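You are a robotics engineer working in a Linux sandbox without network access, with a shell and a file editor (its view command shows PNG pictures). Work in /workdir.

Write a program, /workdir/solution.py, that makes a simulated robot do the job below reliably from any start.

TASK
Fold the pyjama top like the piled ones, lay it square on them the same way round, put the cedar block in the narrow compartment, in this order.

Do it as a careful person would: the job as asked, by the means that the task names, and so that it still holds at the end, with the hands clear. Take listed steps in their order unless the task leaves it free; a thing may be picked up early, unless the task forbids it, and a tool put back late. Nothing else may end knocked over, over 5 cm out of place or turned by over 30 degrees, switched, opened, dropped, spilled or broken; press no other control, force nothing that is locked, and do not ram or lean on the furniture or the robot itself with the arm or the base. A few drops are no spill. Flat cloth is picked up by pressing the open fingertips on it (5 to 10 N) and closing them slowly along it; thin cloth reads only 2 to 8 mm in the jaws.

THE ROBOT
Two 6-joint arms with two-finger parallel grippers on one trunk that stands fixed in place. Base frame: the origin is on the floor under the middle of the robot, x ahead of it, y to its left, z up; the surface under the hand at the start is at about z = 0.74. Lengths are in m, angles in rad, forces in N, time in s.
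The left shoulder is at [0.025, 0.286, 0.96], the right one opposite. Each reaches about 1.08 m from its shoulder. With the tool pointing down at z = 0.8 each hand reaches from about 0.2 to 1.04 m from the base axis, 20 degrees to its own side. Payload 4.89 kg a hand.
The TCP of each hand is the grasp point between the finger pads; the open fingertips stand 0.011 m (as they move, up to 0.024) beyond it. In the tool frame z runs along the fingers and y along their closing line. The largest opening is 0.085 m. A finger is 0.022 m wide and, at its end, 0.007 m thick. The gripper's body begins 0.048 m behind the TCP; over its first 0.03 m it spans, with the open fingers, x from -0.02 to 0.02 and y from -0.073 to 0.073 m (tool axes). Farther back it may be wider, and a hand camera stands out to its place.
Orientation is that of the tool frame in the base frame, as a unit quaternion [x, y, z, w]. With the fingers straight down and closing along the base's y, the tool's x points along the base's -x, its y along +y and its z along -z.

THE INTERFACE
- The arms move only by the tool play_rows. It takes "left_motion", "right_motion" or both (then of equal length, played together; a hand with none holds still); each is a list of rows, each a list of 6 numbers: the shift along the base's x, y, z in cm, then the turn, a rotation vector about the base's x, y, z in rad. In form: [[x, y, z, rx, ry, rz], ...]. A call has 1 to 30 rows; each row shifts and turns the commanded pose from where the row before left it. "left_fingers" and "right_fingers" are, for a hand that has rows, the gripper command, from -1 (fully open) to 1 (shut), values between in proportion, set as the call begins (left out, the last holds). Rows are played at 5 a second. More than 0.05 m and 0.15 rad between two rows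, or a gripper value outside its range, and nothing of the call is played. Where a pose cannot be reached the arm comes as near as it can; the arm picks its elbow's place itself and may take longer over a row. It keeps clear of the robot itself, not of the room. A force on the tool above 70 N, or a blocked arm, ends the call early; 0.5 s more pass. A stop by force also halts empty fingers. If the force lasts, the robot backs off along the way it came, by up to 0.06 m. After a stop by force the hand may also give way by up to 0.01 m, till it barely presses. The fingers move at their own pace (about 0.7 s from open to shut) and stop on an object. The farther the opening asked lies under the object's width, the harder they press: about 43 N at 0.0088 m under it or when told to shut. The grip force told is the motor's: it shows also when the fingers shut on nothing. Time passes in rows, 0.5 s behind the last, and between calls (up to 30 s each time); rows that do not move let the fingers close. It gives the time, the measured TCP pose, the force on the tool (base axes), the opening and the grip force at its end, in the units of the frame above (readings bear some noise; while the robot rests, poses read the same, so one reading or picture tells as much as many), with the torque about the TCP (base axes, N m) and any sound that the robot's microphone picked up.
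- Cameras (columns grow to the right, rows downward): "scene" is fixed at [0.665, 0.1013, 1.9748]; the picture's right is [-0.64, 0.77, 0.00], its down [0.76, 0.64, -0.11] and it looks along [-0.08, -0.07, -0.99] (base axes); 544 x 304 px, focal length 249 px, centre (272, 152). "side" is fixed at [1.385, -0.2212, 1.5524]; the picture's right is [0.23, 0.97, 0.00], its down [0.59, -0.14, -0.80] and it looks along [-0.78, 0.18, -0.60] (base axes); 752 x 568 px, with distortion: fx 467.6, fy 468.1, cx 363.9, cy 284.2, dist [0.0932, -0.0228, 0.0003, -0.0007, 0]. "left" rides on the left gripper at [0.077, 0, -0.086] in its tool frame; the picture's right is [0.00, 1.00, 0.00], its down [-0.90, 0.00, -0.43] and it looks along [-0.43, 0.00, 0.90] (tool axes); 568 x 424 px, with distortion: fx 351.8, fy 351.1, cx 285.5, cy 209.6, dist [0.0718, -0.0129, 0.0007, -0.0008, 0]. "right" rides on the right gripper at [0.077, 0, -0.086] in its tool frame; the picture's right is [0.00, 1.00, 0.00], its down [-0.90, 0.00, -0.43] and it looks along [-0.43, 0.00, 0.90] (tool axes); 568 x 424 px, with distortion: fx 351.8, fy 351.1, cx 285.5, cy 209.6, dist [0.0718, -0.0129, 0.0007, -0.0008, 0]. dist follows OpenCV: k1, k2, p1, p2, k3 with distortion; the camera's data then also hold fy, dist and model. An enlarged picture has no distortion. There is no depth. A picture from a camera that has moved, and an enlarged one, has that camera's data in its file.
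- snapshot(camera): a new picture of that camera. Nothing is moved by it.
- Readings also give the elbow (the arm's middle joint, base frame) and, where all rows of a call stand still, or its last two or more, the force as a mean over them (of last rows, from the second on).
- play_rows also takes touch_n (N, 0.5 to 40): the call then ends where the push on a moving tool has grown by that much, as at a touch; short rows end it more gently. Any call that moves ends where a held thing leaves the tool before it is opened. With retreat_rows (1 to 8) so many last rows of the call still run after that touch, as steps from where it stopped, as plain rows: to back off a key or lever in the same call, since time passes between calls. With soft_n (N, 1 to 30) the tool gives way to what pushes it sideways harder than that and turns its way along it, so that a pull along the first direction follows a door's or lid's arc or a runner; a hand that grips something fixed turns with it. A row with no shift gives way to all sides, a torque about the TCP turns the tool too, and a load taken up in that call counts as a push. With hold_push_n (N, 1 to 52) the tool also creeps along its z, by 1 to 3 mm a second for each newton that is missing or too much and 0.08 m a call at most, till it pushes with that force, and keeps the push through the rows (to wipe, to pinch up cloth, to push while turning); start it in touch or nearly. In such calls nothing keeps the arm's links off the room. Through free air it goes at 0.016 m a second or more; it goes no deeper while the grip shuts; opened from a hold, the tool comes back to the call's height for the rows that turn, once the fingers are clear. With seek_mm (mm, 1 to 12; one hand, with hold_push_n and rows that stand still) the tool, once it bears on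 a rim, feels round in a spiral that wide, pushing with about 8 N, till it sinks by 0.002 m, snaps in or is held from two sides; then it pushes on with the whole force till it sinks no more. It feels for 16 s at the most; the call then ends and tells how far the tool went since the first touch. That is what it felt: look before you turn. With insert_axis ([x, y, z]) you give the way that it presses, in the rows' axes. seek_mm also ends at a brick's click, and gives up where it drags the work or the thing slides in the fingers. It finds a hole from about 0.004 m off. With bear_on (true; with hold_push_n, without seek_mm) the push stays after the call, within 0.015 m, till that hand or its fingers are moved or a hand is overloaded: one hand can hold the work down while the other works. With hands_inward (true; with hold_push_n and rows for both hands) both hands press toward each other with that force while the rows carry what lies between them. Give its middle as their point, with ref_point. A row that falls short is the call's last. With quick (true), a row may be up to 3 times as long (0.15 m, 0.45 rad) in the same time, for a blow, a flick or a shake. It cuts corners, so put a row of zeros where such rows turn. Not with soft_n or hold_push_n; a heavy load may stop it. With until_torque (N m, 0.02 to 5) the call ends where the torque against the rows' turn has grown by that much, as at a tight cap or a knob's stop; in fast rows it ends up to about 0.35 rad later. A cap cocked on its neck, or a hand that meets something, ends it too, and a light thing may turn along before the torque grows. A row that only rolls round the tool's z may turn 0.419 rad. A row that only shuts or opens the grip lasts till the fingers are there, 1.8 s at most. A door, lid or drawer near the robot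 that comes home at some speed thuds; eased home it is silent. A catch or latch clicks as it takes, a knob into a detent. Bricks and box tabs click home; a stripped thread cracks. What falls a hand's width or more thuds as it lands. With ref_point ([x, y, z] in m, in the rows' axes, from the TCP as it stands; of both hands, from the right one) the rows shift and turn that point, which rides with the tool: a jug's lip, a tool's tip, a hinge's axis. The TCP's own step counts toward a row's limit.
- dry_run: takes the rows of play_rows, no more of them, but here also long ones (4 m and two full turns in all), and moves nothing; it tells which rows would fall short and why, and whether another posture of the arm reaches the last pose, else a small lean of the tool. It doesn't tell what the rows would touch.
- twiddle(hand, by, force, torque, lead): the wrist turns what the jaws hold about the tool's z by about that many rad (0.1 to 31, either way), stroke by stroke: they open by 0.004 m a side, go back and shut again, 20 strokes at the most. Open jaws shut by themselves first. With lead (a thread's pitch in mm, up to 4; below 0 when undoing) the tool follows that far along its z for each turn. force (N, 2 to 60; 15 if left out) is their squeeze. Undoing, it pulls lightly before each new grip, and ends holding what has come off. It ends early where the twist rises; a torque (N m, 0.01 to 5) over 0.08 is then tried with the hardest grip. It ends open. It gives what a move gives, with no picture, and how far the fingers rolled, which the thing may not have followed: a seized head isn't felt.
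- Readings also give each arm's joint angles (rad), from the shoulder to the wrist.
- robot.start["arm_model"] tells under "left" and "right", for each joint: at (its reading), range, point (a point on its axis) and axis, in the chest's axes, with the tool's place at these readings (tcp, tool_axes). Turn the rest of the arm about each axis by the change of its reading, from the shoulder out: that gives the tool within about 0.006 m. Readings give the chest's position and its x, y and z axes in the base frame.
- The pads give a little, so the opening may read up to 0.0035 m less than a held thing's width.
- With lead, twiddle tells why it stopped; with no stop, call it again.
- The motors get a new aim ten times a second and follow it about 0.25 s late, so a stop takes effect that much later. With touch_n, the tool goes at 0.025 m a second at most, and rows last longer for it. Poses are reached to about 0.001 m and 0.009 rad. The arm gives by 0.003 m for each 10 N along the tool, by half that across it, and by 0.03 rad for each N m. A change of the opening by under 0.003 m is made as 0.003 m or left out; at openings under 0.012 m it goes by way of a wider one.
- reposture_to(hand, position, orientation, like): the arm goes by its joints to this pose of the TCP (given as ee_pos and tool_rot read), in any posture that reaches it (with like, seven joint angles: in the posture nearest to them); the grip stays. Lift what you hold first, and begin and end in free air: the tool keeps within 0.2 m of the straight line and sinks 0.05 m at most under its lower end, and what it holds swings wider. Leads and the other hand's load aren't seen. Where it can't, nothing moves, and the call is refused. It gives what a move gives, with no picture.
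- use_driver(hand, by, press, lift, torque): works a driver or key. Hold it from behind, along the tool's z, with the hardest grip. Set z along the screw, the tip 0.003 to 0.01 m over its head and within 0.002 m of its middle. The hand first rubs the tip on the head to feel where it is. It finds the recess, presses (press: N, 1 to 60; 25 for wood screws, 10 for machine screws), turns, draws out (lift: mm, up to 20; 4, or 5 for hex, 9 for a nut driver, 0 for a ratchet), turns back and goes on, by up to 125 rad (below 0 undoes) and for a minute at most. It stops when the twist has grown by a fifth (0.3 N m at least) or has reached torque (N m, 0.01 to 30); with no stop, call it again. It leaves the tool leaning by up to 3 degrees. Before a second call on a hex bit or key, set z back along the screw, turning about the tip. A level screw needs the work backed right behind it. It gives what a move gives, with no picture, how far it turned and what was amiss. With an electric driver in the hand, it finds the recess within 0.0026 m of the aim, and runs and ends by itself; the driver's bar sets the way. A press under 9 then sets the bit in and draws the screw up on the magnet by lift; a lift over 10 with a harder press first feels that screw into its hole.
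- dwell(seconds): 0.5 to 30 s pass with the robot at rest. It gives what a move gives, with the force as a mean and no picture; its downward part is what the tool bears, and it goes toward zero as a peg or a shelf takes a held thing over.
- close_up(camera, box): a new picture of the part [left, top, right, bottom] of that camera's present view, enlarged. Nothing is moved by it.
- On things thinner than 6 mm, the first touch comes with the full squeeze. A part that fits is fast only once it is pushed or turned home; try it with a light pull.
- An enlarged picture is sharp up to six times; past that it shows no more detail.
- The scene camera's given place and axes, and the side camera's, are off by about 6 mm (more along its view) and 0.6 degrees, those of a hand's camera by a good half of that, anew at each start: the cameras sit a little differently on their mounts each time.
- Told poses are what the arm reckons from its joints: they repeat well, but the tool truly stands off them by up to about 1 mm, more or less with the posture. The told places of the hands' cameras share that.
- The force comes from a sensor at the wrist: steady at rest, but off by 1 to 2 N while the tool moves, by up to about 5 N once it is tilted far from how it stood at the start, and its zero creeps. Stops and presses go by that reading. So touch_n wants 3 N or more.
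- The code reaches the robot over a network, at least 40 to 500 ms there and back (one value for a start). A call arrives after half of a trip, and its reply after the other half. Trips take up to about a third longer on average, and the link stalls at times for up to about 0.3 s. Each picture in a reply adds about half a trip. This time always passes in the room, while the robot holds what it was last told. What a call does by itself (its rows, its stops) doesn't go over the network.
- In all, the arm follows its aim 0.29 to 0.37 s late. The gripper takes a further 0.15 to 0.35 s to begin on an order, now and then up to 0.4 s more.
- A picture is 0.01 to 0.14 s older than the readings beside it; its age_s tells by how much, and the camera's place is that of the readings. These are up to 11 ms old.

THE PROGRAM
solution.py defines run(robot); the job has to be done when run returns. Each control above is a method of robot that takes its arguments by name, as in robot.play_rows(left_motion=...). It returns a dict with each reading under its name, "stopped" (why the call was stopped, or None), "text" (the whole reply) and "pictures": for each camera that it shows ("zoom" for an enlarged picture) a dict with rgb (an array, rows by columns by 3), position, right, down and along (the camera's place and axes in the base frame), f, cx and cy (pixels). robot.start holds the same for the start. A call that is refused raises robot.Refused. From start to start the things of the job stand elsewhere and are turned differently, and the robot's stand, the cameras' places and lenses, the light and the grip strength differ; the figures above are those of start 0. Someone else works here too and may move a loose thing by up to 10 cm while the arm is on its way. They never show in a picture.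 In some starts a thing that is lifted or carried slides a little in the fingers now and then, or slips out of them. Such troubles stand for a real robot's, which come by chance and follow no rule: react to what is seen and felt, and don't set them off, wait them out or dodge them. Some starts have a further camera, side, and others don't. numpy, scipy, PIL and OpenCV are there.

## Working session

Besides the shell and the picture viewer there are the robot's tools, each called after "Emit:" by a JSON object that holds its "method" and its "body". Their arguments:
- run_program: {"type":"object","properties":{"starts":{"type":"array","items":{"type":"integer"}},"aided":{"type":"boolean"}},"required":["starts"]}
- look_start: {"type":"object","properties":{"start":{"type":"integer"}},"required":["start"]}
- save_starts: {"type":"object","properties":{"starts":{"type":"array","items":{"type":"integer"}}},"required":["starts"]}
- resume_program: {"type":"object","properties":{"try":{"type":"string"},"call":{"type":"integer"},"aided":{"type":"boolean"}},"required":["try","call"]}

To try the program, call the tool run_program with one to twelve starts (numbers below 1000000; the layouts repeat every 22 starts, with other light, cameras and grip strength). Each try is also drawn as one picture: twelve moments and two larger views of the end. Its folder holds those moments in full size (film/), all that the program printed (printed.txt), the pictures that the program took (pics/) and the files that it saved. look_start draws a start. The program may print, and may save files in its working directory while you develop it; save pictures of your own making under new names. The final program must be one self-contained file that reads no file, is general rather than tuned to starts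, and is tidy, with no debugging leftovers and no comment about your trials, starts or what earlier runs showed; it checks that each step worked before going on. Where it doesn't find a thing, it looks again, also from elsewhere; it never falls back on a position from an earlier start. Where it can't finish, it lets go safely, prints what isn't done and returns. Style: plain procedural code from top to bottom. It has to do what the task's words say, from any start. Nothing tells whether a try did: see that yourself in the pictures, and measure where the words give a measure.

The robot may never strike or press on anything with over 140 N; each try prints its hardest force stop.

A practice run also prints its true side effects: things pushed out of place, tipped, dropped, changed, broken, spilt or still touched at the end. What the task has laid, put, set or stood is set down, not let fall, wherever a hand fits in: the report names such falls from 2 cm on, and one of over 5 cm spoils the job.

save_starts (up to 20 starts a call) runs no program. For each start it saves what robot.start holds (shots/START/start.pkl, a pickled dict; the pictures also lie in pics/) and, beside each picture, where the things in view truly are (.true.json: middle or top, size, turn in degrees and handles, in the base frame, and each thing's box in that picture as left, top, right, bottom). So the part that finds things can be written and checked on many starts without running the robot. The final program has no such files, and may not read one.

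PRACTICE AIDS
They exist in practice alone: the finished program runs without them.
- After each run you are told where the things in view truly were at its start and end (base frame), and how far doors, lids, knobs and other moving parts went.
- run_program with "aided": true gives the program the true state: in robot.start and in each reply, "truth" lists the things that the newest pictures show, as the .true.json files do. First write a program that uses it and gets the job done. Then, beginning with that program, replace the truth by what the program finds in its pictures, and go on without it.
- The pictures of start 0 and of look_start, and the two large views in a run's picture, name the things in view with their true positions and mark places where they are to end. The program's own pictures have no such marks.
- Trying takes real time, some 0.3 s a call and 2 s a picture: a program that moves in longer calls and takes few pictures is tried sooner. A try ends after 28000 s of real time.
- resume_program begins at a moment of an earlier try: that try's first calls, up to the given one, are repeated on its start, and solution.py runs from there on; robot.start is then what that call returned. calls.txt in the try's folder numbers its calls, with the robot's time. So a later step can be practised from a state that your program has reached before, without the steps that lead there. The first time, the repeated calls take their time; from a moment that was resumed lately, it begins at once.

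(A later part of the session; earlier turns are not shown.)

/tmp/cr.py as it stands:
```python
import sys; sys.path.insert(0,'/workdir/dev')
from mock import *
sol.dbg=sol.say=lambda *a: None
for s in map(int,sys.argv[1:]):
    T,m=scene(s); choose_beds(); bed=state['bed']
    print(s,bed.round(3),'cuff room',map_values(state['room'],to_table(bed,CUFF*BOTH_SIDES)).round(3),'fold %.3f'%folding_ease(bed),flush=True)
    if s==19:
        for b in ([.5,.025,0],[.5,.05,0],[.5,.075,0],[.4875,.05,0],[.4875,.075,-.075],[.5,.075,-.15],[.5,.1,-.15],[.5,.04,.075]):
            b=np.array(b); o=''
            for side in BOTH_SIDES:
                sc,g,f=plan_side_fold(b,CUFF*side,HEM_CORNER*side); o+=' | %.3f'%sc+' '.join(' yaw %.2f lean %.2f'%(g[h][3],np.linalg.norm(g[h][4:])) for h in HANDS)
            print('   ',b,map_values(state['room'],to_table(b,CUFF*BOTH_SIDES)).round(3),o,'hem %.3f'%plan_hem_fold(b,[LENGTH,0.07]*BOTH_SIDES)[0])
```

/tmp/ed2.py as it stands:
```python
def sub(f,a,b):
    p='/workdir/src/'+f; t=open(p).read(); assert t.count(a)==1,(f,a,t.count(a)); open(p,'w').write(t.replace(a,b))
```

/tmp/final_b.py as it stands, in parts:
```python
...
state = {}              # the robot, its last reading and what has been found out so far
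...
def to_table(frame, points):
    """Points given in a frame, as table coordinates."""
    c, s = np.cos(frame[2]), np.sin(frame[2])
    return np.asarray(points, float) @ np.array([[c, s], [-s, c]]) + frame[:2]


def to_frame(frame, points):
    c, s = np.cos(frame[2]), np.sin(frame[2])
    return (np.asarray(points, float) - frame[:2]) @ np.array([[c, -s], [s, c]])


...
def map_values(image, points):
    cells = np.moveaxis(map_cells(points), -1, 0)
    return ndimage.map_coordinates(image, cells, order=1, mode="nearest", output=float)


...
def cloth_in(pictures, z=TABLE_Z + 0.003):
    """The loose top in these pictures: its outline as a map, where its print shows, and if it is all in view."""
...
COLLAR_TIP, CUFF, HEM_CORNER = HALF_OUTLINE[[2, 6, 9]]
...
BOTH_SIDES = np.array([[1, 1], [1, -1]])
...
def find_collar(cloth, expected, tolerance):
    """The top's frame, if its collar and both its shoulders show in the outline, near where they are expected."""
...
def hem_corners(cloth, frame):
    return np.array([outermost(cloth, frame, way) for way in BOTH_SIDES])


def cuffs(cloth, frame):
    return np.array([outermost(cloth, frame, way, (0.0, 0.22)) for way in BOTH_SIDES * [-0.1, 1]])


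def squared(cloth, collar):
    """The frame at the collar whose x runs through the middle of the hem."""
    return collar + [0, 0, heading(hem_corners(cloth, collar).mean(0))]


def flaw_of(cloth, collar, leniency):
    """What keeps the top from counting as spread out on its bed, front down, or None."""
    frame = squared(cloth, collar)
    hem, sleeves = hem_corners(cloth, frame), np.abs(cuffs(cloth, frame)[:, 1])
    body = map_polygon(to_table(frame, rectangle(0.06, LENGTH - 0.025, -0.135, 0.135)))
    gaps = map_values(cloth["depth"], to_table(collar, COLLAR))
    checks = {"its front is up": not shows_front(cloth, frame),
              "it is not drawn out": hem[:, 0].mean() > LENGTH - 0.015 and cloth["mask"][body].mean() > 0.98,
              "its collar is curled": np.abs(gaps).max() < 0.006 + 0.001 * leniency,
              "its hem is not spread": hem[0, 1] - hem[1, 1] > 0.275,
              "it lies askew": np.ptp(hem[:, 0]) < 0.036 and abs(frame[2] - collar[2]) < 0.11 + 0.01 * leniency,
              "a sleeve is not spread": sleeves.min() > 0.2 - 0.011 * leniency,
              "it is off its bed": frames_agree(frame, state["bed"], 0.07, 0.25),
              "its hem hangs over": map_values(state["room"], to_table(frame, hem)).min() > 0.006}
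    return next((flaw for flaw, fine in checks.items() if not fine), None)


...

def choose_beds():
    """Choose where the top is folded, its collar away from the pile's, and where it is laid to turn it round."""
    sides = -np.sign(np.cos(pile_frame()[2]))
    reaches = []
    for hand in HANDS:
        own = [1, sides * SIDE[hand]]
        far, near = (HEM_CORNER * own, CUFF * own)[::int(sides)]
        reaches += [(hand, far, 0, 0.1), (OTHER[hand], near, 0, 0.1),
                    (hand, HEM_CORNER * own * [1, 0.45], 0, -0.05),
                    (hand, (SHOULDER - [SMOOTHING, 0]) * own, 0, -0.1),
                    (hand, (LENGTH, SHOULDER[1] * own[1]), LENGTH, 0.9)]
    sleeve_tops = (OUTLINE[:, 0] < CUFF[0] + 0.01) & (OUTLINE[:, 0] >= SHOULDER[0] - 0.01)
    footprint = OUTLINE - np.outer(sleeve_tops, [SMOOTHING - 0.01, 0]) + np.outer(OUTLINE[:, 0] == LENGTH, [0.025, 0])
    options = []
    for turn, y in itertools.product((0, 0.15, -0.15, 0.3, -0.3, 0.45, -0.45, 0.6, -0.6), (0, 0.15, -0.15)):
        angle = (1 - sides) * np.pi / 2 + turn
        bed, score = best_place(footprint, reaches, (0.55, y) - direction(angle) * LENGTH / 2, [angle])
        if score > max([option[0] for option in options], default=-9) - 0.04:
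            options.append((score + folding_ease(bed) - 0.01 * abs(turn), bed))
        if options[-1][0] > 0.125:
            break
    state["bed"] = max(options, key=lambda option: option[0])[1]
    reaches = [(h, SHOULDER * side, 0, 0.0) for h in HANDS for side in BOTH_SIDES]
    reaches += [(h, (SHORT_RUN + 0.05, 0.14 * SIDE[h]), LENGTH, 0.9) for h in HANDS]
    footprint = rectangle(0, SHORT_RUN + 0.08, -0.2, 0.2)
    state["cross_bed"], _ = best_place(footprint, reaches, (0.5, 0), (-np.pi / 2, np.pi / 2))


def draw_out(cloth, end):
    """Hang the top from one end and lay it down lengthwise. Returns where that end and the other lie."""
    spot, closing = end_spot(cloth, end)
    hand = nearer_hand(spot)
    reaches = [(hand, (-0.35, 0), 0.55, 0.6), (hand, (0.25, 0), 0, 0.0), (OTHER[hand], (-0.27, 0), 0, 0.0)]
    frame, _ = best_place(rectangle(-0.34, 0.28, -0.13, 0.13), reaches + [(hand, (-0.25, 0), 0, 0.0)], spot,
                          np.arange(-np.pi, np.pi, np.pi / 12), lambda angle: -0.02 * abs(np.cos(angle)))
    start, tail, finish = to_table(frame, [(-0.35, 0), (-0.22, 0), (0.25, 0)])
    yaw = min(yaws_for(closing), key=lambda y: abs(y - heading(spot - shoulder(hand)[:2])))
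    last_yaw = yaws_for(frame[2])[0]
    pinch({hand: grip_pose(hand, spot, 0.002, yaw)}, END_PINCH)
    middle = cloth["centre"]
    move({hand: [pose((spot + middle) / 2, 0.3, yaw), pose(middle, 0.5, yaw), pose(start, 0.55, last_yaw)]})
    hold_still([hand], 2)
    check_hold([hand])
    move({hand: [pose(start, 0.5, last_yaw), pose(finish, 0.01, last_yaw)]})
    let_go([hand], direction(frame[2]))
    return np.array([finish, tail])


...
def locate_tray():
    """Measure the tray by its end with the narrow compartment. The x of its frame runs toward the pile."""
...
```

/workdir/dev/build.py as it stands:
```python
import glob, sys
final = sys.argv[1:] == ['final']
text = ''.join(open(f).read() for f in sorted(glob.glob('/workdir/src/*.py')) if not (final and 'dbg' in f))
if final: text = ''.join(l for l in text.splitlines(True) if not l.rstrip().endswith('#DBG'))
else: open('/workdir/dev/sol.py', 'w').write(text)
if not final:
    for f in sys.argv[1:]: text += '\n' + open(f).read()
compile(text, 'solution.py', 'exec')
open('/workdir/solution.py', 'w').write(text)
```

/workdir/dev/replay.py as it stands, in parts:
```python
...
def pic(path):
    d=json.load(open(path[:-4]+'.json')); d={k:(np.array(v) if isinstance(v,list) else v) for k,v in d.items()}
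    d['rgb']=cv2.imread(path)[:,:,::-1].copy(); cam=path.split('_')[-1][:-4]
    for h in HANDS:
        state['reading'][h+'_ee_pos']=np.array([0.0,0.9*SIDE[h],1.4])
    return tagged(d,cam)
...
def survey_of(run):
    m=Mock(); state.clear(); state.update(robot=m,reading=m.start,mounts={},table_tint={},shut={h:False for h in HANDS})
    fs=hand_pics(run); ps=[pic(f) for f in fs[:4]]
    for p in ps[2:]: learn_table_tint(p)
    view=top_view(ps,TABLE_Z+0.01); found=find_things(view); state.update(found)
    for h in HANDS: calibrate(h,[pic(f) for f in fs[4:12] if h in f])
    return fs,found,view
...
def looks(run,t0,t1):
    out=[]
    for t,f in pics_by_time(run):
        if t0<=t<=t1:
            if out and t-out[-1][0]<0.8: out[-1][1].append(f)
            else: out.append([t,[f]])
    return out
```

View /tmp/m.png

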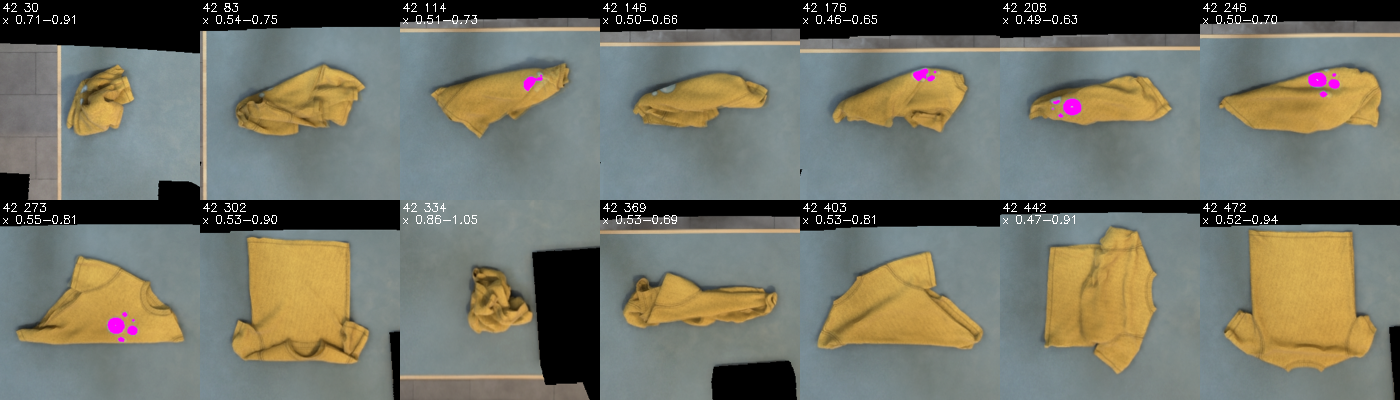

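```bash
cd /workdir; cp -r src /tmp/src_030; cat > /tmp/e2.py <<'E'
import sys; sys.path.insert(0,'/tmp')
from ed2 import sub
sub('60_spread.py','''        if score > max([option[0] for option in options], default=-9) - 0.04:
''','''        lack = np.maximum(0.04 - map_values(state["room"], to_table(bed, CUFF * BOTH_SIDES)), 0)
        bed[:2] = to_table(bed, (0, lack[1] - lack[0]))
        if score > max([option[0] for option in options], default=-9) - 0.04:
''')
sub('50_shape.py','''    hem, sleeves = hem_corners(cloth, frame), np.abs(cuffs(cloth, frame)[:, 1])
''','''    hem, sleeves = hem_corners(cloth, frame), cuffs(cloth, frame)
''')
sub('50_shape.py','''sleeves.min() > 0.2 - 0.011 * leniency,''','''np.abs(sleeves[:, 1]).min() > 0.2 - 0.011 * leniency,''')
sub('50_shape.py','''to_table(frame, hem)).min() > 0.006}''','''to_table(frame, hem)).min() > 0.006,
              "a sleeve has no room": map_values(state["room"], to_table(frame, sleeves)).min() > 0.016}''')
E
python3 /tmp/e2.py; python3 dev/build.py; cp /tmp/final_b.py solution.py; sed -i 's/if s==19:/if s==99:/' /tmp/cr.py; python3 /tmp/cr.py 19 15 8 16 14 4 20 21; python3 /tmp/beds.py 19 2>&1
cat > /tmp/cuffs.py <<'E'
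import sys,re; sys.path.insert(0,'/workdir/dev')
from replay import *
sol.dbg=sol.say=lambda *a: None
for d in sys.argv[1:]:
    run=d.split('/')[-1]; fs,found,view=survey_of(run); tr=state['tray']; out=[]
    q=[pic(fs[12])]; sol.look_at=lambda *a: q.pop(0); locate_tray(); 
    exec(open('/tmp/old_beds.py').read(),sol.__dict__); sol.old_choose_beds(); bed=state['bed']
    L=open(d+'/printed.txt').read().splitlines()
    for i,l in enumerate(L):
        if 'folding one side' in l:
            t0=float(l.split()[0]); t,f=looks(run,t0-1,t0+0.8)[-1]; cl=cloth_in([pic(x) for x in f]); c=find_collar(cl,bed,0.006)
            if c is None: out.append('?'); continue
            fr=squared(cl,c); out.append('off %s room %.0f hem %.0f'%((1000*to_frame(bed,fr[:2])).round(),1000*map_values(state['room'],to_table(fr,cuffs(cl,fr))).min(),1000*map_values(state['room'],to_table(fr,hem_corners(cl,fr))).min()))
    print(run,bed.round(3),' | '.join(out),flush=True)
E
python3 - <<'E'
t=open('/tmp/final_b.py').read(); a=t.index('def choose_beds'); b=t.index('def draw_out'); open('/tmp/old_beds.py','w').write(t[a:b].replace('def choose_beds','def old_choose_beds'))
E
(python3 /tmp/cuffs.py runs/030_start* > /tmp/a.txt 2>&1 & python3 /tmp/cuffs.py runs/027_start{107,66,70,71,74,76,81,82,84,99} > /tmp/b.txt 2>&1; wait); cat /tmp/a.txt /tmp/b.txt
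```

```text
19 [0.5   0.065 0.   ] cuff room [0.151 0.04 ] fold -0.075
15 [ 0.838 -0.066  3.142] cuff room [0.315 0.038] fold 0.034
8 [ 0.351  0.127 -0.3  ] cuff room [0.319 0.04 ] fold 0.013
16 [ 0.363  0.075 -0.15 ] cuff room [0.255 0.049] fold 0.011
14 [ 0.813 -0.025  3.142] cuff room [0.314 0.046] fold 0.034
4 [ 0.413  0.075 -0.15 ] cuff room [0.247 0.083] fold -0.015
20 [0.863 0.    3.142] cuff room [0.339 0.066] fold 0.034
21 [0.875 0.    3.142] cuff room [0.327 0.048] fold 0.034
s19 11.0s near 0.46 bed [0.5   0.065 0.   ] hemroom 0.141 sleeveroom 0.006 collarroom -0.051
    side -0.062 l at [0.9  0.21] yaw 0.00 tilt [ 0. -0.]  r at [0.62 0.3 ] yaw 0.90 tilt [ 0.23 -0.19]
    side 0.002 l at [ 0.62 -0.17] yaw 0.00 tilt [ 0. -0.]  r at [ 0.9  -0.08] yaw 0.00 tilt [ 0.   -0.04]
    hem -0.029 l tilt [-0.08 -0.  ] land [-0.  -0.5]  r tilt [ 0.23 -0.12] land [ 0.  -0.5]
Traceback (most recent call last):
  File "/tmp/cuffs.py", line 7, in <module>
    exec(open('/tmp/old_beds.py').read(),sol.__dict__); sol.old_choose_beds(); bed=state['bed']
                                                        ~~~~~~~~~~~~~~~~~~~^^
  File "<string>", line 3, in old_choose_beds
  File "/workdir/dev/sol.py", line 1478, in pile_frame
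    tray, pile = state["tray"][0], state["pile_in_tray"]
                                   ~~~~~^^^^^^^^^^^^^^^^
KeyError: 'pile_in_tray'
Traceback (most recent call last):
  File "/tmp/cuffs.py", line 7, in <module>
    exec(open('/tmp/old_beds.py').read(),sol.__dict__); sol.old_choose_beds(); bed=state['bed']
                                                        ~~~~~~~~~~~~~~~~~~~^^
  File "<string>", line 3, in old_choose_beds
  File "/workdir/dev/sol.py", line 1478, in pile_frame
    tray, pile = state["tray"][0], state["pile_in_tray"]
                                   ~~~~~^^^^^^^^^^^^^^^^
KeyError: 'pile_in_tray'
```

```bash
cd /workdir; sed -i "s/sol.look_at=lambda \*a: q.pop(0); locate_tray(); /sol.look_at=lambda *a: q.pop(0); locate_tray(); state['pile_in_tray']=np.array([0.044,0,0])/" /tmp/cuffs.py; (python3 /tmp/cuffs.py runs/030_start* > /tmp/a.txt 2>&1 & python3 /tmp/cuffs.py runs/027_start{107,66,70,71,74,76,81,82,84,99} > /tmp/b.txt 2>&1; wait); cat /tmp/a.txt /tmp/b.txt
```

```text
030_start111 [ 0.763 -0.125  3.142] off [ 3. -8.] room 54 hem 68
030_start112 [ 0.763 -0.1    3.142] off [ -2. -13.] room 61 hem 75
030_start113 [ 0.763 -0.125  3.142] off [-3. -4.] room 69 hem 124 | off [ -3. -10.] room 60 hem 124
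030_start116 [ 0.813 -0.025  3.142] off [ -1. -23.] room 54 hem 80
030_start119 [ 0.763 -0.175  3.292] ?
030_start121 [ 0.338 -0.025  0.15 ] off [-9. -1.] room 125 hem 197 | off [-8. 16.] room 124 hem 193
030_start123 [ 0.763 -0.075  3.142] off [  1. -26.] room 50 hem 76
030_start124 [ 0.813 -0.025  3.142] off [ -0. -22.] room 34 hem 68
030_start128 [ 0.338 -0.025  0.15 ] off [  0. -17.] room 120 hem 181
030_start129 [0.488 0.025 0.   ] off [-5. -4.] room 42 hem 116 | off [ 27. -31.] room 4 hem 139 | off [4. 7.] room 50 hem 110
030_start42 [0.863 0.    3.142] off [ -2. -11.] room 86 hem 24
030_start43 [0.863 0.    3.142] off [ -4. -19.] room 39 hem 24
027_start107 [0.5   0.025 0.   ] off [-6. -7.] room 3 hem 120 | off [-3. 14.] room 26 hem 115
027_start66 [ 0.763 -0.1    3.142] off [  0. -15.] room 50 hem 120
027_start70 [ 0.413  0.075 -0.15 ] off [-5. -9.] room 129 hem 175 | off [ -7. -37.] room 62 hem 170
027_start71 [0.763 0.    3.142] off [-1.  5.] room 80 hem 115 | off [-1. -8.] room 80 hem 127
027_start74 [ 0.35   0.125 -0.3  ] off [ -9. -26.] room 26 hem 107
027_start76 [ 0.8   -0.1    3.292] off [-4. 12.] room 78 hem 58 | off [ 2. 33.] room 97 hem 52
027_start81 [ 0.825 -0.05   3.142] off [24.  9.] room 60 hem 15
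027_start82 [ 0.363  0.075 -0.15 ] off [4. 3.] room 58 hem 119
027_start84 [ 0.338 -0.025  0.15 ] off [ -1. -19.] room 125 hem 186
027_start99 [ 0.338 -0.025  0.15 ] off [ -1. -14.] room 106 hem 192 | off [ -4. -20.] room 114 hem 179 | off [-9.  6.] room 130 hem 194
```

```bash
cd /workdir; python3 dev/build.py final; grep -nE "\bdbg\b|VAR|\bdump\(|\bshow\(|dsnap|\bhs\(|truth|open\(" solution.py; awk 'length>120' solution.py; diff /tmp/final_b.py solution.py; cp solution.py /tmp/final_c.py; python3 -c "import solution"; rm -rf __pycache__
```

```text
785c785
<     hem, sleeves = hem_corners(cloth, frame), np.abs(cuffs(cloth, frame)[:, 1])
---
>     hem, sleeves = hem_corners(cloth, frame), cuffs(cloth, frame)
793c793
<               "a sleeve is not spread": sleeves.min() > 0.2 - 0.011 * leniency,
---
>               "a sleeve is not spread": np.abs(sleeves[:, 1]).min() > 0.2 - 0.011 * leniency,
795c795,796
<               "its hem hangs over": map_values(state["room"], to_table(frame, hem)).min() > 0.006}
---
>               "its hem hangs over": map_values(state["room"], to_table(frame, hem)).min() > 0.006,
>               "a sleeve has no room": map_values(state["room"], to_table(frame, sleeves)).min() > 0.016}
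1068a1070,1071
>         lack = np.maximum(0.04 - map_values(state["room"], to_table(bed, CUFF * BOTH_SIDES)), 0)
>         bed[:2] = to_table(bed, (0, lack[1] - lack[0]))
```

Emit:
{"method": "run_program", "body": {"starts": [151,173,125,118,110,114,115,117,120,122,126,127]}}

```text
start 151: the program ran to its end; ended at 1116 s after 524 calls; force stops 0; side effects: none; picture: runs/031_start151/film.png
truly, at the start (base frame, m): yellow pyjama top middle [0.913, 0.532, 0.775], its own corners (two of the hem, then the upper outer ends) [[0.841, 0.525, 0.742], [0.898, 0.533, 0.741], [0.964, 0.448, 0.745], [0.842, 0.586, 0.741]], the middle of its top edge [1.013, 0.525, 0.742], 19% lying open; cedar block middle [0.708, -0.509, 0.751], turned 178.0 degrees; narrow compartment top [0.805, -0.319, 0.746], turned -86.0 degrees; folded pyjama top middle [0.637, -0.329, 0.777], turned -84.0 degrees; folded pyjama top middle [0.651, -0.333, 0.756], turned -87.0 degrees; linen tray middle [0.681, -0.329, 0.751], turned -86.0 degrees
truly, at the end (base frame, m): yellow pyjama top middle [0.631, -0.332, 0.801], its own corners (two of the hem, then the upper outer ends) [[0.726, -0.261, 0.801], [0.722, -0.361, 0.796], [0.705, -0.349, 0.809], [0.672, -0.367, 0.816]], the middle of its top edge [0.738, -0.312, 0.792], 27% lying open; cedar block middle [0.808, -0.318, 0.757], turned -87.0 degrees; narrow compartment top [0.805, -0.319, 0.746], turned -86.0 degrees
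  16.1 s  left camera: 277 points agree on its mount
  16.1 s  right camera: 141 points agree on its mount
  66.7 s  spread the top (draw), since its collar does not show
 100.6 s  spread the top (draw), since its collar does not show
 132.2 s  spread the top (ends), since its collar does not show
 163.7 s  spread the top (shoulders), since its front is up
 197.6 s  spread the top (shoulders), since its front is up
 220.6 s  spread the top (smooth), since its collar does not show
 251.5 s  spread the top (shoulders), since its collar is curled
 272.7 s  spread the top (smooth), since its collar does not show
 276.1 s  folding one side in
 302.6 s  not yet: a side fold is off its line
 341.3 s  spread the top (shoulders), since it is not drawn out
 369.9 s  spread the top (hem), since its collar does not show
 396.3 s  spread the top (shoulders), since its hem is not spread
 419.6 s  spread the top (smooth), since its collar does not show
 423.8 s  folding one side in
 452.8 s  folding the other side in
 500.1 s  not yet: a side fold is off its line
 538.2 s  spread the top (draw), since its collar does not show
 570.2 s  spread the top (draw), since its collar does not show
 602.5 s  spread the top (ends), since its collar does not show
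 633.0 s  spread the top (hem), since its collar does not show
 662.8 s  spread the top (draw), since its collar does not show
 695.3 s  spread the top (ends), since its collar does not show
 723.8 s  spread the top (shoulders), since it is not drawn out
 745.0 s  spread the top (smooth), since its collar does not show
 777.0 s  spread the top (hem), since its collar does not show
 808.3 s  spread the top (shoulders), since a sleeve is not spread
 828.8 s  spread the top (smooth), since its collar does not show
 859.9 s  spread the top (shoulders), since a sleeve is not spread
 880.9 s  spread the top (smooth), since its collar does not show
 912.4 s  spread the top (shoulders), since a sleeve is not spread
 933.0 s  spread the top (smooth), since its collar does not show
 936.3 s  folding one side in
 958.8 s  folding the other side in
 983.2 s  folding the hem up
1036.0 s  laying the top on the pile
1067.8 s  the top's edges lie within 6 mm of the pile's, its collar 8 mm off the middle, and 4 mm stick out
1082.4 s  once more: stopped in row 3 (right hand): the held thing left the tool; the commanded pose is now the measured one
1116.2 s  the hands are at rest

start 173: the program ran to its end; ended at 498 s after 220 calls; force stops 0; side effects: none; picture: runs/031_start173/film.png
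truly, at the start (base frame, m): yellow pyjama top middle [0.913, 0.532, 0.775], its own corners (two of the hem, then the upper outer ends) [[0.841, 0.525, 0.742], [0.898, 0.533, 0.741], [0.964, 0.448, 0.745], [0.842, 0.586, 0.741]], the middle of its top edge [1.013, 0.525, 0.742], 19% lying open; cedar block middle [0.708, -0.509, 0.751], turned 178.0 degrees; narrow compartment top [0.805, -0.319, 0.746], turned -86.0 degrees; folded pyjama top middle [0.637, -0.329, 0.777], turned -84.0 degrees; folded pyjama top middle [0.651, -0.333, 0.756], turned -87.0 degrees; linen tray middle [0.681, -0.329, 0.751], turned -86.0 degrees
truly, at the end (base frame, m): yellow pyjama top middle [0.632, -0.328, 0.8], its own corners (two of the hem, then the upper outer ends) [[0.702, -0.267, 0.801], [0.726, -0.395, 0.794], [0.687, -0.296, 0.799], [0.675, -0.313, 0.803]], the middle of its top edge [0.741, -0.298, 0.789], 29% lying open; cedar block middle [0.805, -0.32, 0.757], turned -86.0 degrees; narrow compartment top [0.805, -0.319, 0.746], turned -86.0 degrees
  19.2 s  left camera: 92 points agree on its mount
  19.2 s  right camera: 163 points agree on its mount
  67.8 s  spread the top (draw), since its collar does not show
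 100.3 s  spread the top (draw), since its collar does not show
 133.0 s  spread the top (ends), since its collar does not show
 160.5 s  spread the top (shoulders), since its front is up
 191.8 s  spread the top (shoulders), since its front is up
 213.9 s  spread the top (smooth), since its collar does not show
 251.1 s  spread the top (hem), since its collar does not show
 280.2 s  spread the top (shoulders), since a sleeve is not spread
 307.5 s  spread the top (smooth), since its collar does not show
 311.8 s  folding one side in
 341.7 s  folding the other side in
 369.3 s  folding the hem up
 410.3 s  laying the top on the pile
 444.9 s  the top's edges lie within 8 mm of the pile's, its collar 14 mm off the middle, and 11 mm stick out
 462.1 s  once more: stopped in row 3 (right hand): the held thing left the tool; the commanded pose is now the measured one
 498.1 s  the hands are at rest

start 125: the program ran to its end; ended at 627 s after 303 calls; force stops 0; side effects: none; picture: runs/031_start125/film.png
truly, at the start (base frame, m): yellow pyjama top middle [0.724, -0.495, 0.775], its own corners (two of the hem, then the upper outer ends) [[0.79, -0.523, 0.742], [0.736, -0.503, 0.741], [0.719, -0.397, 0.745], [0.76, -0.577, 0.741]], the middle of its top edge [0.639, -0.441, 0.742], 19% lying open; cedar block middle [0.904, 0.518, 0.751], turned -70.0 degrees; narrow compartment top [0.774, 0.329, 0.746], turned 94.0 degrees
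truly, at the end (base frame, m): yellow pyjama top middle [0.956, 0.338, 0.801], its own corners (two of the hem, then the upper outer ends) [[0.873, 0.265, 0.801], [0.86, 0.348, 0.803], [0.934, 0.289, 0.796], [0.939, 0.364, 0.808]], the middle of its top edge [0.851, 0.331, 0.791], 26% lying open; cedar block middle [0.774, 0.329, 0.757], turned -86.0 degrees; narrow compartment top [0.775, 0.329, 0.746], turned 94.0 degrees
  18.2 s  left camera: 362 points agree on its mount
  18.2 s  right camera: 173 points agree on its mount
  70.4 s  spread the top (draw), since its collar does not show
 105.7 s  spread the top (draw), since its collar does not show
 136.3 s  spread the top (ends), since its collar does not show
 168.3 s  spread the top (hem), since its collar does not show
 196.7 s  spread the top (draw), since its collar does not show
 227.1 s  spread the top (ends), since its collar does not show
 254.0 s  spread the top (hem), since its collar does not show
 286.9 s  spread the top (shoulders), since its front is up
 308.1 s  spread the top (smooth), since its collar is curled
 335.4 s  spread the top (shoulders), since its collar is curled
 359.9 s  spread the top (smooth), since it is off its bed
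 363.3 s  folding one side in
 387.2 s  folding the other side in
 412.6 s  folding the hem up
 461.2 s  sliding the tray within reach of both hands
 495.8 s  laying the top on the pile
 528.8 s  the top's edges lie within 9 mm of the pile's, its collar 6 mm off the middle, and 6 mm stick out
 528.8 s  pushing the tray back
 594.1 s  once more: the cedar block is not in the fingers
 627.4 s  the hands are at rest

start 118: the program ran to its end; ended at 374 s after 180 calls; force stops 0; side effects: none; picture: runs/031_start118/film.png
truly, at the start (base frame, m): yellow pyjama top middle [0.651, 0.547, 0.775], its own corners (two of the hem, then the upper outer ends) [[0.583, 0.523, 0.742], [0.636, 0.543, 0.741], [0.721, 0.477, 0.745], [0.57, 0.583, 0.741]], the middle of its top edge [0.751, 0.563, 0.742], 19% lying open; cedar block middle [0.471, -0.505, 0.751], turned -152.0 degrees; narrow compartment top [0.569, -0.292, 0.746], turned -90.0 degrees; folded pyjama top middle [0.401, -0.289, 0.777], turned -89.0 degrees; linen tray middle [0.445, -0.292, 0.751], turned -90.0 degrees; folded pyjama top middle [0.412, -0.297, 0.756], turned -91.0 degrees
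truly, at the end (base frame, m): yellow pyjama top middle [0.38, -0.287, 0.801], its own corners (two of the hem, then the upper outer ends) [[0.472, -0.238, 0.794], [0.478, -0.334, 0.794], [0.427, -0.24, 0.797], [0.431, -0.341, 0.805]], the middle of its top edge [0.493, -0.295, 0.789], 28% lying open; cedar block middle [0.563, -0.293, 0.757], turned -91.0 degrees; narrow compartment top [0.566, -0.29, 0.746], turned -91.0 degrees; folded pyjama top middle [0.398, -0.285, 0.777], turned -90.0 degrees
  17.8 s  left camera: 160 points agree on its mount
  17.8 s  right camera: 107 points agree on its mount
  56.6 s  spread the top (draw), since its collar does not show
  92.9 s  spread the top (draw), since its collar does not show
 126.1 s  spread the top (ends), since its collar does not show
 162.2 s  spread the top (shoulders), since it is not drawn out
 183.0 s  spread the top (smooth), since it is off its bed
 187.0 s  folding one side in
 213.9 s  folding the other side in
 238.5 s  folding the hem up
 266.7 s  sliding the tray within reach of both hands
 293.1 s  laying the top on the pile
 326.7 s  the top's edges lie within 9 mm of the pile's, its collar 11 mm off the middle, and 6 mm stick out
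 326.7 s  pushing the tray back
 373.7 s  the hands are at rest

start 110: the program ran to its end; ended at 1002 s after 521 calls; force stops 0; side effects: none; picture: runs/031_start110/film.png
truly, at the start (base frame, m): yellow pyjama top middle [0.598, -0.488, 0.775], its own corners (two of the hem, then the upper outer ends) [[0.665, -0.516, 0.742], [0.611, -0.495, 0.741], [0.591, -0.39, 0.745], [0.635, -0.569, 0.741]], the middle of its top edge [0.512, -0.435, 0.742], 18% lying open; cedar block middle [0.757, 0.507, 0.751], turned -177.0 degrees; narrow compartment top [0.61, 0.318, 0.746], turned 94.0 degrees; folded pyjama top middle [0.778, 0.327, 0.777], turned 95.0 degrees; linen tray middle [0.734, 0.327, 0.751], turned 94.0 degrees; folded pyjama top middle [0.764, 0.331, 0.756], turned 93.0 degrees
truly, at the end (base frame, m): yellow pyjama top middle [0.788, 0.34, 0.801], its own corners (two of the hem, then the upper outer ends) [[0.708, 0.266, 0.797], [0.73, 0.374, 0.796], [0.703, 0.391, 0.8], [0.743, 0.363, 0.804]], the middle of its top edge [0.674, 0.324, 0.789], 28% lying open; cedar block middle [0.61, 0.321, 0.757], turned 95.0 degrees; narrow compartment top [0.613, 0.318, 0.746], turned 95.0 degrees
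  15.1 s  left camera: 230 points agree on its mount
  15.1 s  right camera: 100 points agree on its mount
  59.1 s  spread the top (draw), since its collar does not show
  90.5 s  spread the top (draw), since its collar does not show
 120.3 s  spread the top (ends), since its collar does not show
 149.0 s  spread the top (shoulders), since its front is up
 177.9 s  spread the top (shoulders), since it is not drawn out
 199.1 s  spread the top (smooth), since its collar is curled
 231.8 s  spread the top (shoulders), since its collar is curled
 258.1 s  spread the top (smooth), since its collar is curled
 263.9 s  folding one side in
 294.2 s  folding the other side in
 317.0 s  folding the hem up
 345.4 s  sliding the tray within reach of both hands
 371.8 s  laying the top on the pile
 405.8 s  the top's edges lie within 22 mm of the pile's, its collar 17 mm off the middle, and 9 mm stick out
 405.8 s  not yet: the top on the pile stands out
 421.4 s  fetching the top from the tray
 457.7 s  pushing the tray back
 507.2 s  spread the top (draw), since its collar does not show
 538.6 s  spread the top (draw), since its collar does not show
 572.8 s  spread the top (ends), since its collar does not show
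 602.2 s  spread the top (ends), since its collar does not show
 629.7 s  spread the top (hem), since its collar does not show
 659.7 s  spread the top (ends), since its collar does not show
 690.5 s  spread the top (shoulders), since it is not drawn out
 717.2 s  spread the top (smooth), since its collar is curled
 747.1 s  spread the top (shoulders), since a sleeve is not spread
 769.7 s  spread the top (smooth), since a sleeve is not spread
 798.2 s  spread the top (shoulders), since a sleeve is not spread
 821.7 s  spread the top (smooth), since a sleeve is not spread
 825.0 s  folding one side in
 846.6 s  folding the other side in
 865.3 s  folding the hem up
 895.5 s  sliding the tray within reach of both hands
 921.8 s  laying the top on the pile
 953.0 s  the top's edges lie within 12 mm of the pile's, its collar 12 mm off the middle, and 5 mm stick out
 953.0 s  pushing the tray back
1002.0 s  the hands are at rest

start 114: the program ran to its end; ended at 437 s after 206 calls; force stops 0; side effects: none; picture: runs/031_start114/film.png
truly, at the start (base frame, m): yellow pyjama top middle [0.768, 0.512, 0.775], its own corners (two of the hem, then the upper outer ends) [[0.696, 0.511, 0.742], [0.754, 0.514, 0.741], [0.812, 0.423, 0.745], [0.703, 0.572, 0.741]], the middle of its top edge [0.868, 0.495, 0.742], 19% lying open; cedar block middle [0.575, -0.606, 0.751], turned -8.0 degrees; narrow compartment top [0.672, -0.396, 0.746], turned -95.0 degrees; folded pyjama top middle [0.504, -0.378, 0.777], turned -94.0 degrees; linen tray middle [0.548, -0.385, 0.751], turned -95.0 degrees; folded pyjama top middle [0.514, -0.39, 0.756], turned -96.0 degrees
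truly, at the end (base frame, m): yellow pyjama top middle [0.491, -0.379, 0.799], its own corners (two of the hem, then the upper outer ends) [[0.585, -0.348, 0.798], [0.571, -0.453, 0.795], [0.539, -0.333, 0.797], [0.537, -0.41, 0.797]], the middle of its top edge [0.602, -0.389, 0.789], 29% lying open; cedar block middle [0.671, -0.395, 0.757], turned 85.0 degrees; narrow compartment top [0.672, -0.396, 0.746], turned -95.0 degrees; folded pyjama top middle [0.504, -0.378, 0.777], turned -94.0 degrees; folded pyjama top middle [0.514, -0.39, 0.756], turned -96.0 degrees
  19.6 s  left camera: 146 points agree on its mount
  19.6 s  right camera: 149 points agree on its mount
  57.3 s  spread the top (draw), since its collar does not show
  87.1 s  spread the top (draw), since its collar does not show
 119.9 s  spread the top (ends), since its collar does not show
 151.7 s  spread the top (shoulders), since its front is up
 187.3 s  spread the top (shoulders), since its front is up
 209.1 s  spread the top (smooth), since its collar is curled
 241.1 s  spread the top (shoulders), since its collar is curled
 262.6 s  spread the top (smooth), since its collar does not show
 265.8 s  folding one side in
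 287.5 s  folding the other side in
 314.4 s  folding the hem up
 370.9 s  laying the top on the pile
 405.0 s  the top's edges lie within 9 mm of the pile's, its collar 3 mm off the middle, and 7 mm stick out
 437.0 s  the hands are at rest

start 115: the program ran to its end; ended at 457 s after 210 calls; force stops 0; side effects: none; picture: runs/031_start115/film.png
truly, at the start (base frame, m): yellow pyjama top middle [0.535, -0.409, 0.775], its own corners (two of the hem, then the upper outer ends) [[0.608, -0.414, 0.742], [0.55, -0.411, 0.741], [0.5, -0.317, 0.745], [0.595, -0.474, 0.741]], the middle of its top edge [0.438, -0.383, 0.742], 18% lying open; cedar block middle [0.768, 0.628, 0.751], turned 125.0 degrees; narrow compartment top [0.641, 0.433, 0.746], turned 93.0 degrees; folded pyjama top middle [0.809, 0.438, 0.777], turned 94.0 degrees; linen tray middle [0.766, 0.439, 0.751], turned 93.0 degrees; folded pyjama top middle [0.796, 0.443, 0.756], turned 92.0 degrees
truly, at the end (base frame, m): yellow pyjama top middle [0.824, 0.442, 0.802], its own corners (two of the hem, then the upper outer ends) [[0.742, 0.368, 0.802], [0.726, 0.476, 0.801], [0.794, 0.433, 0.798], [0.816, 0.421, 0.806]], the middle of its top edge [0.72, 0.446, 0.789], 26% lying open; cedar block middle [0.64, 0.433, 0.757], turned 93.0 degrees; narrow compartment top [0.641, 0.434, 0.746], turned 93.0 degrees
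  17.4 s  left camera: 347 points agree on its mount
  17.4 s  right camera: 146 points agree on its mount
  59.6 s  spread the top (draw), since its collar does not show
  93.0 s  spread the top (draw), since its collar does not show
 124.5 s  spread the top (ends), since its collar does not show
 155.7 s  spread the top (shoulders), since its front is up
 188.1 s  spread the top (shoulders), since its collar does not show
 214.1 s  spread the top (smooth), since its collar does not show
 243.1 s  spread the top (hem), since its collar does not show
 246.2 s  folding one side in
 276.3 s  folding the other side in
 301.5 s  folding the hem up
 333.6 s  sliding the tray within reach of both hands
 368.9 s  laying the top on the pile
 402.4 s  the top's edges lie within 7 mm of the pile's, its collar 14 mm off the middle, and 4 mm stick out
 402.4 s  pushing the tray back
 456.5 s  the hands are at rest

start 117: the program ran to its end; ended at 519 s after 218 calls; force stops 0; side effects: none; picture: runs/031_start117/film.png
truly, at the start (base frame, m): yellow pyjama top middle [0.623, -0.557, 0.775], its own corners (two of the hem, then the upper outer ends) [[0.695, -0.561, 0.742], [0.637, -0.56, 0.741], [0.584, -0.466, 0.745], [0.684, -0.621, 0.741]], the middle of its top edge [0.524, -0.535, 0.742], 19% lying open; cedar block middle [0.82, 0.496, 0.751], turned 116.0 degrees; narrow compartment top [0.606, 0.286, 0.746], turned 91.0 degrees; folded pyjama top middle [0.774, 0.285, 0.777], turned 92.0 degrees; linen tray middle [0.73, 0.287, 0.751], turned 91.0 degrees; folded pyjama top middle [0.763, 0.291, 0.756], turned 89.0 degrees
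truly, at the end (base frame, m): yellow pyjama top middle [0.788, 0.286, 0.8], its own corners (two of the hem, then the upper outer ends) [[0.71, 0.234, 0.795], [0.692, 0.342, 0.796], [0.765, 0.251, 0.795], [0.772, 0.31, 0.809]], the middle of its top edge [0.67, 0.276, 0.789], 29% lying open; cedar block middle [0.604, 0.288, 0.757], turned 91.0 degrees; narrow compartment top [0.604, 0.287, 0.746], turned 91.0 degrees
  21.9 s  left camera: 323 points agree on its mount
  21.9 s  right camera: 148 points agree on its mount
  63.3 s  spread the top (draw), since its collar does not show
 104.5 s  spread the top (draw), since its collar does not show
 141.4 s  spread the top (ends), since its collar does not show
 176.9 s  spread the top (shoulders), since its front is up
 205.7 s  spread the top (smooth), since its collar does not show
 241.2 s  spread the top (hem), since its collar does not show
 275.5 s  spread the top (shoulders), since a sleeve is not spread
 300.1 s  spread the top (smooth), since it is off its bed
 303.7 s  folding one side in
 330.9 s  folding the other side in
 358.7 s  folding the hem up
 394.2 s  sliding the tray within reach of both hands
 424.7 s  laying the top on the pile
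 461.4 s  the top's edges lie within 10 mm of the pile's, its collar 5 mm off the middle, and 8 mm stick out
 461.4 s  pushing the tray back
 519.0 s  the hands are at rest

start 120: the program ran to its end; ended at 690 s after 335 calls; force stops 0; side effects: none; picture: runs/031_start120/film.png
truly, at the start (base frame, m): yellow pyjama top middle [0.638, -0.537, 0.775], its own corners (two of the hem, then the upper outer ends) [[0.71, -0.529, 0.742], [0.653, -0.537, 0.741], [0.586, -0.453, 0.745], [0.709, -0.591, 0.741]], the middle of its top edge [0.538, -0.531, 0.742], 19% lying open; cedar block middle [0.813, 0.502, 0.751], turned -141.0 degrees; narrow compartment top [0.736, 0.285, 0.746], turned 93.0 degrees
truly, at the end (base frame, m): yellow pyjama top middle [0.923, 0.286, 0.801], its own corners (two of the hem, then the upper outer ends) [[0.837, 0.233, 0.797], [0.845, 0.306, 0.795], [0.894, 0.223, 0.801], [0.876, 0.318, 0.805]], the middle of its top edge [0.809, 0.264, 0.789], 28% lying open; cedar block middle [0.738, 0.288, 0.757], turned -88.0 degrees; narrow compartment top [0.738, 0.284, 0.746], turned 92.0 degrees
  16.6 s  left camera: 265 points agree on its mount
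  16.6 s  right camera: 141 points agree on its mount
  55.4 s  spread the top (draw), since its collar does not show
  86.1 s  spread the top (draw), since its collar does not show
 113.6 s  spread the top (draw), since its collar does not show
 143.2 s  spread the top (draw), since its collar does not show
 172.8 s  spread the top (ends), since its collar does not show
 204.5 s  spread the top (hem), since its collar does not show
 236.7 s  spread the top (draw), since its collar does not show
 267.6 s  spread the top (ends), since its collar does not show
 305.2 s  spread the top (shoulders), since it is not drawn out
 340.5 s  spread the top (shoulders), since it is not drawn out
 365.7 s  spread the top (smooth), since its collar does not show
 401.3 s  spread the top (shoulders), since a sleeve is not spread
 427.2 s  spread the top (smooth), since its collar does not show
 461.4 s  spread the top (shoulders), since a sleeve is not spread
 490.1 s  spread the top (smooth), since it is off its bed
 495.7 s  folding one side in
 521.3 s  folding the other side in
 546.5 s  folding the hem up
 573.6 s  sliding the tray within reach of both hands
 605.6 s  laying the top on the pile
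 638.9 s  the top's edges lie within 13 mm of the pile's, its collar 15 mm off the middle, and 8 mm stick out
 638.9 s  pushing the tray back
 690.3 s  the hands are at rest

start 122: the program ran to its end; ended at 444 s after 204 calls; force stops 0; side effects: none; picture: runs/031_start122/film.png
truly, at the start (base frame, m): yellow pyjama top middle [0.513, -0.531, 0.775], its own corners (two of the hem, then the upper outer ends) [[0.584, -0.515, 0.742], [0.528, -0.529, 0.741], [0.452, -0.453, 0.745], [0.59, -0.576, 0.741]], the middle of its top edge [0.413, -0.535, 0.742], 19% lying open; cedar block middle [0.753, 0.514, 0.751], turned -87.0 degrees; narrow compartment top [0.595, 0.343, 0.746], turned 89.0 degrees; folded pyjama top middle [0.764, 0.336, 0.777], turned 90.0 degrees; linen tray middle [0.72, 0.34, 0.751], turned 89.0 degrees; folded pyjama top middle [0.753, 0.345, 0.756], turned 87.0 degrees
truly, at the end (base frame, m): yellow pyjama top middle [0.772, 0.333, 0.8], its own corners (two of the hem, then the upper outer ends) [[0.678, 0.283, 0.793], [0.693, 0.378, 0.794], [0.73, 0.28, 0.802], [0.723, 0.373, 0.805]], the middle of its top edge [0.653, 0.326, 0.789], 28% lying open; cedar block middle [0.594, 0.34, 0.757], turned 89.0 degrees; narrow compartment top [0.594, 0.342, 0.746], turned 89.0 degrees
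  21.1 s  left camera: 247 points agree on its mount
  21.1 s  right camera: 167 points agree on its mount
  58.6 s  spread the top (draw), since its collar does not show
  96.2 s  spread the top (draw), since its collar does not show
 130.6 s  spread the top (ends), since its collar does not show
 164.7 s  spread the top (shoulders), since it is not drawn out
 189.4 s  spread the top (smooth), since its collar is curled
 195.5 s  folding one side in
 225.9 s  folding the other side in
 253.1 s  folding the hem up
 284.3 s  sliding the tray within reach of both hands
 316.7 s  laying the top on the pile
 353.8 s  the top's edges lie within 11 mm of the pile's, its collar 9 mm off the middle, and 5 mm stick out
 353.8 s  pushing the tray back
 443.7 s  the hands are at rest

start 126: the program ran to its end; ended at 573 s after 288 calls; force stops 0; side effects: none; picture: runs/031_start126/film.png
truly, at the start (base frame, m): yellow pyjama top middle [0.691, 0.517, 0.775], its own corners (two of the hem, then the upper outer ends) [[0.623, 0.493, 0.742], [0.677, 0.513, 0.741], [0.761, 0.447, 0.745], [0.61, 0.553, 0.741]], the middle of its top edge [0.791, 0.533, 0.742], 19% lying open; cedar block middle [0.451, -0.559, 0.751], turned 67.0 degrees; narrow compartment top [0.647, -0.331, 0.746], turned -86.0 degrees; folded pyjama top middle [0.479, -0.34, 0.777], turned -85.0 degrees; linen tray middle [0.523, -0.34, 0.751], turned -86.0 degrees; folded pyjama top middle [0.492, -0.343, 0.756], turned -87.0 degrees
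truly, at the end (base frame, m): yellow pyjama top middle [0.465, -0.343, 0.8], its own corners (two of the hem, then the upper outer ends) [[0.559, -0.285, 0.798], [0.553, -0.416, 0.797], [0.506, -0.297, 0.797], [0.507, -0.378, 0.802]], the middle of its top edge [0.574, -0.334, 0.789], 28% lying open; cedar block middle [0.645, -0.329, 0.757], turned 94.0 degrees; narrow compartment top [0.646, -0.33, 0.746], turned -86.0 degrees; folded pyjama top middle [0.478, -0.339, 0.777], turned -85.0 degrees
  14.6 s  left camera: 202 points agree on its mount
  14.6 s  right camera: 121 points agree on its mount
  51.3 s  spread the top (draw), since its collar does not show
  82.0 s  spread the top (draw), since its collar does not show
 113.0 s  spread the top (ends), since its collar does not show
 142.7 s  spread the top (shoulders), since its front is up
 171.1 s  spread the top (shoulders), since its collar does not show
 203.3 s  spread the top (hem), since its collar does not show
 235.8 s  spread the top (shoulders), since its front is up
 264.4 s  spread the top (shoulders), since its front is up
 284.1 s  spread the top (smooth), since its collar does not show
 315.5 s  spread the top (hem), since its collar does not show
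 345.9 s  spread the top (shoulders), since a sleeve is not spread
 366.5 s  spread the top (smooth), since it is off its bed
 369.9 s  folding one side in
 391.1 s  folding the other side in
 415.1 s  folding the hem up
 463.1 s  sliding the tray within reach of both hands
 488.9 s  laying the top on the pile
 527.0 s  the top's edges lie within 12 mm of the pile's, its collar 8 mm off the middle, and 8 mm stick out
 527.0 s  pushing the tray back
 572.6 s  the hands are at rest

start 127: the program ran to its end; ended at 521 s after 226 calls; force stops 0; side effects: none; picture: runs/031_start127/film.png
truly, at the start (base frame, m): yellow pyjama top middle [0.574, -0.513, 0.775], its own corners (two of the hem, then the upper outer ends) [[0.643, -0.492, 0.742], [0.588, -0.51, 0.741], [0.507, -0.44, 0.745], [0.653, -0.552, 0.741]], the middle of its top edge [0.474, -0.525, 0.742], 18% lying open; cedar block middle [0.836, 0.532, 0.751], turned 65.0 degrees; narrow compartment top [0.691, 0.341, 0.746], turned 88.0 degrees; folded pyjama top middle [0.859, 0.332, 0.777], turned 90.0 degrees; linen tray middle [0.815, 0.337, 0.751], turned 88.0 degrees; folded pyjama top middle [0.848, 0.342, 0.756], turned 87.0 degrees
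truly, at the end (base frame, m): yellow pyjama top middle [0.869, 0.339, 0.801], its own corners (two of the hem, then the upper outer ends) [[0.782, 0.289, 0.796], [0.771, 0.389, 0.796], [0.833, 0.293, 0.797], [0.826, 0.383, 0.809]], the middle of its top edge [0.754, 0.349, 0.789], 28% lying open; cedar block middle [0.687, 0.343, 0.757], turned 89.0 degrees; narrow compartment top [0.689, 0.341, 0.746], turned 89.0 degrees
  21.8 s  left camera: 246 points agree on its mount
  21.8 s  right camera: 214 points agree on its mount
  64.5 s  spread the top (draw), since its collar does not show
  98.8 s  spread the top (draw), since its collar does not show
 138.9 s  spread the top (ends), since its collar does not show
 170.8 s  spread the top (shoulders), since it is not drawn out
 209.1 s  spread the top (shoulders), since its collar does not show
 237.4 s  spread the top (smooth), since its collar does not show
 270.4 s  spread the top (shoulders), since its collar is curled
 298.9 s  spread the top (smooth), since its collar does not show
 302.5 s  folding one side in
 329.3 s  folding the other side in
 357.8 s  folding the hem up
 388.4 s  sliding the tray within reach of both hands
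 424.9 s  laying the top on the pile
 459.8 s  the top's edges lie within 11 mm of the pile's, its collar 18 mm off the middle, and 3 mm stick out
 459.8 s  pushing the tray back
 520.4 s  the hands are at rest
```

```bash
cd /workdir && cmp solution.py /tmp/final_c.py && echo same && python3 /tmp/endv.py 0.75 $(for s in 151 173 125 118 110 114 115 117 120 122 126 127; do echo 031_start$s; done); ls -la /tmp/m.png; cat /tmp/endv.py; ls /workdir; wc solution.py
```

```text
same
-rw-r--r-- 1 agent agent 1077998 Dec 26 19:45 /tmp/m.png
import sys; sys.path.insert(0,'/workdir/dev')
from replay import *
import re
ims=[]
for run in sys.argv[2:]:
    txt=open('/workdir/runs/%s/printed.txt'%run).read()
    ts=[float(l.split()[0]) for l in txt.splitlines() if "edges lie within" in l]
    if not ts: continue
    t,f=min(pics_by_time(run),key=lambda p:abs(p[0]-ts[-1]))
    im=cv2.imread(f); im=im[10:330,110:460]; im=cv2.resize(im,None,fx=float(sys.argv[1]),fy=float(sys.argv[1]),interpolation=cv2.INTER_AREA)
    cv2.putText(im,run[9:],(4,16),0,0.5,(0,0,255),1); ims.append(im)
n=5 if len(ims)<=10 else 6
while len(ims)%n: ims.append(0*ims[0])
cv2.imwrite('/tmp/m.png',np.vstack([np.hstack(ims[i:i+n]) for i in range(0,len(ims),n)]))
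dev
pics
runs
shots
solution.py
src
start0
 1798 10814 86997 solution.py
```

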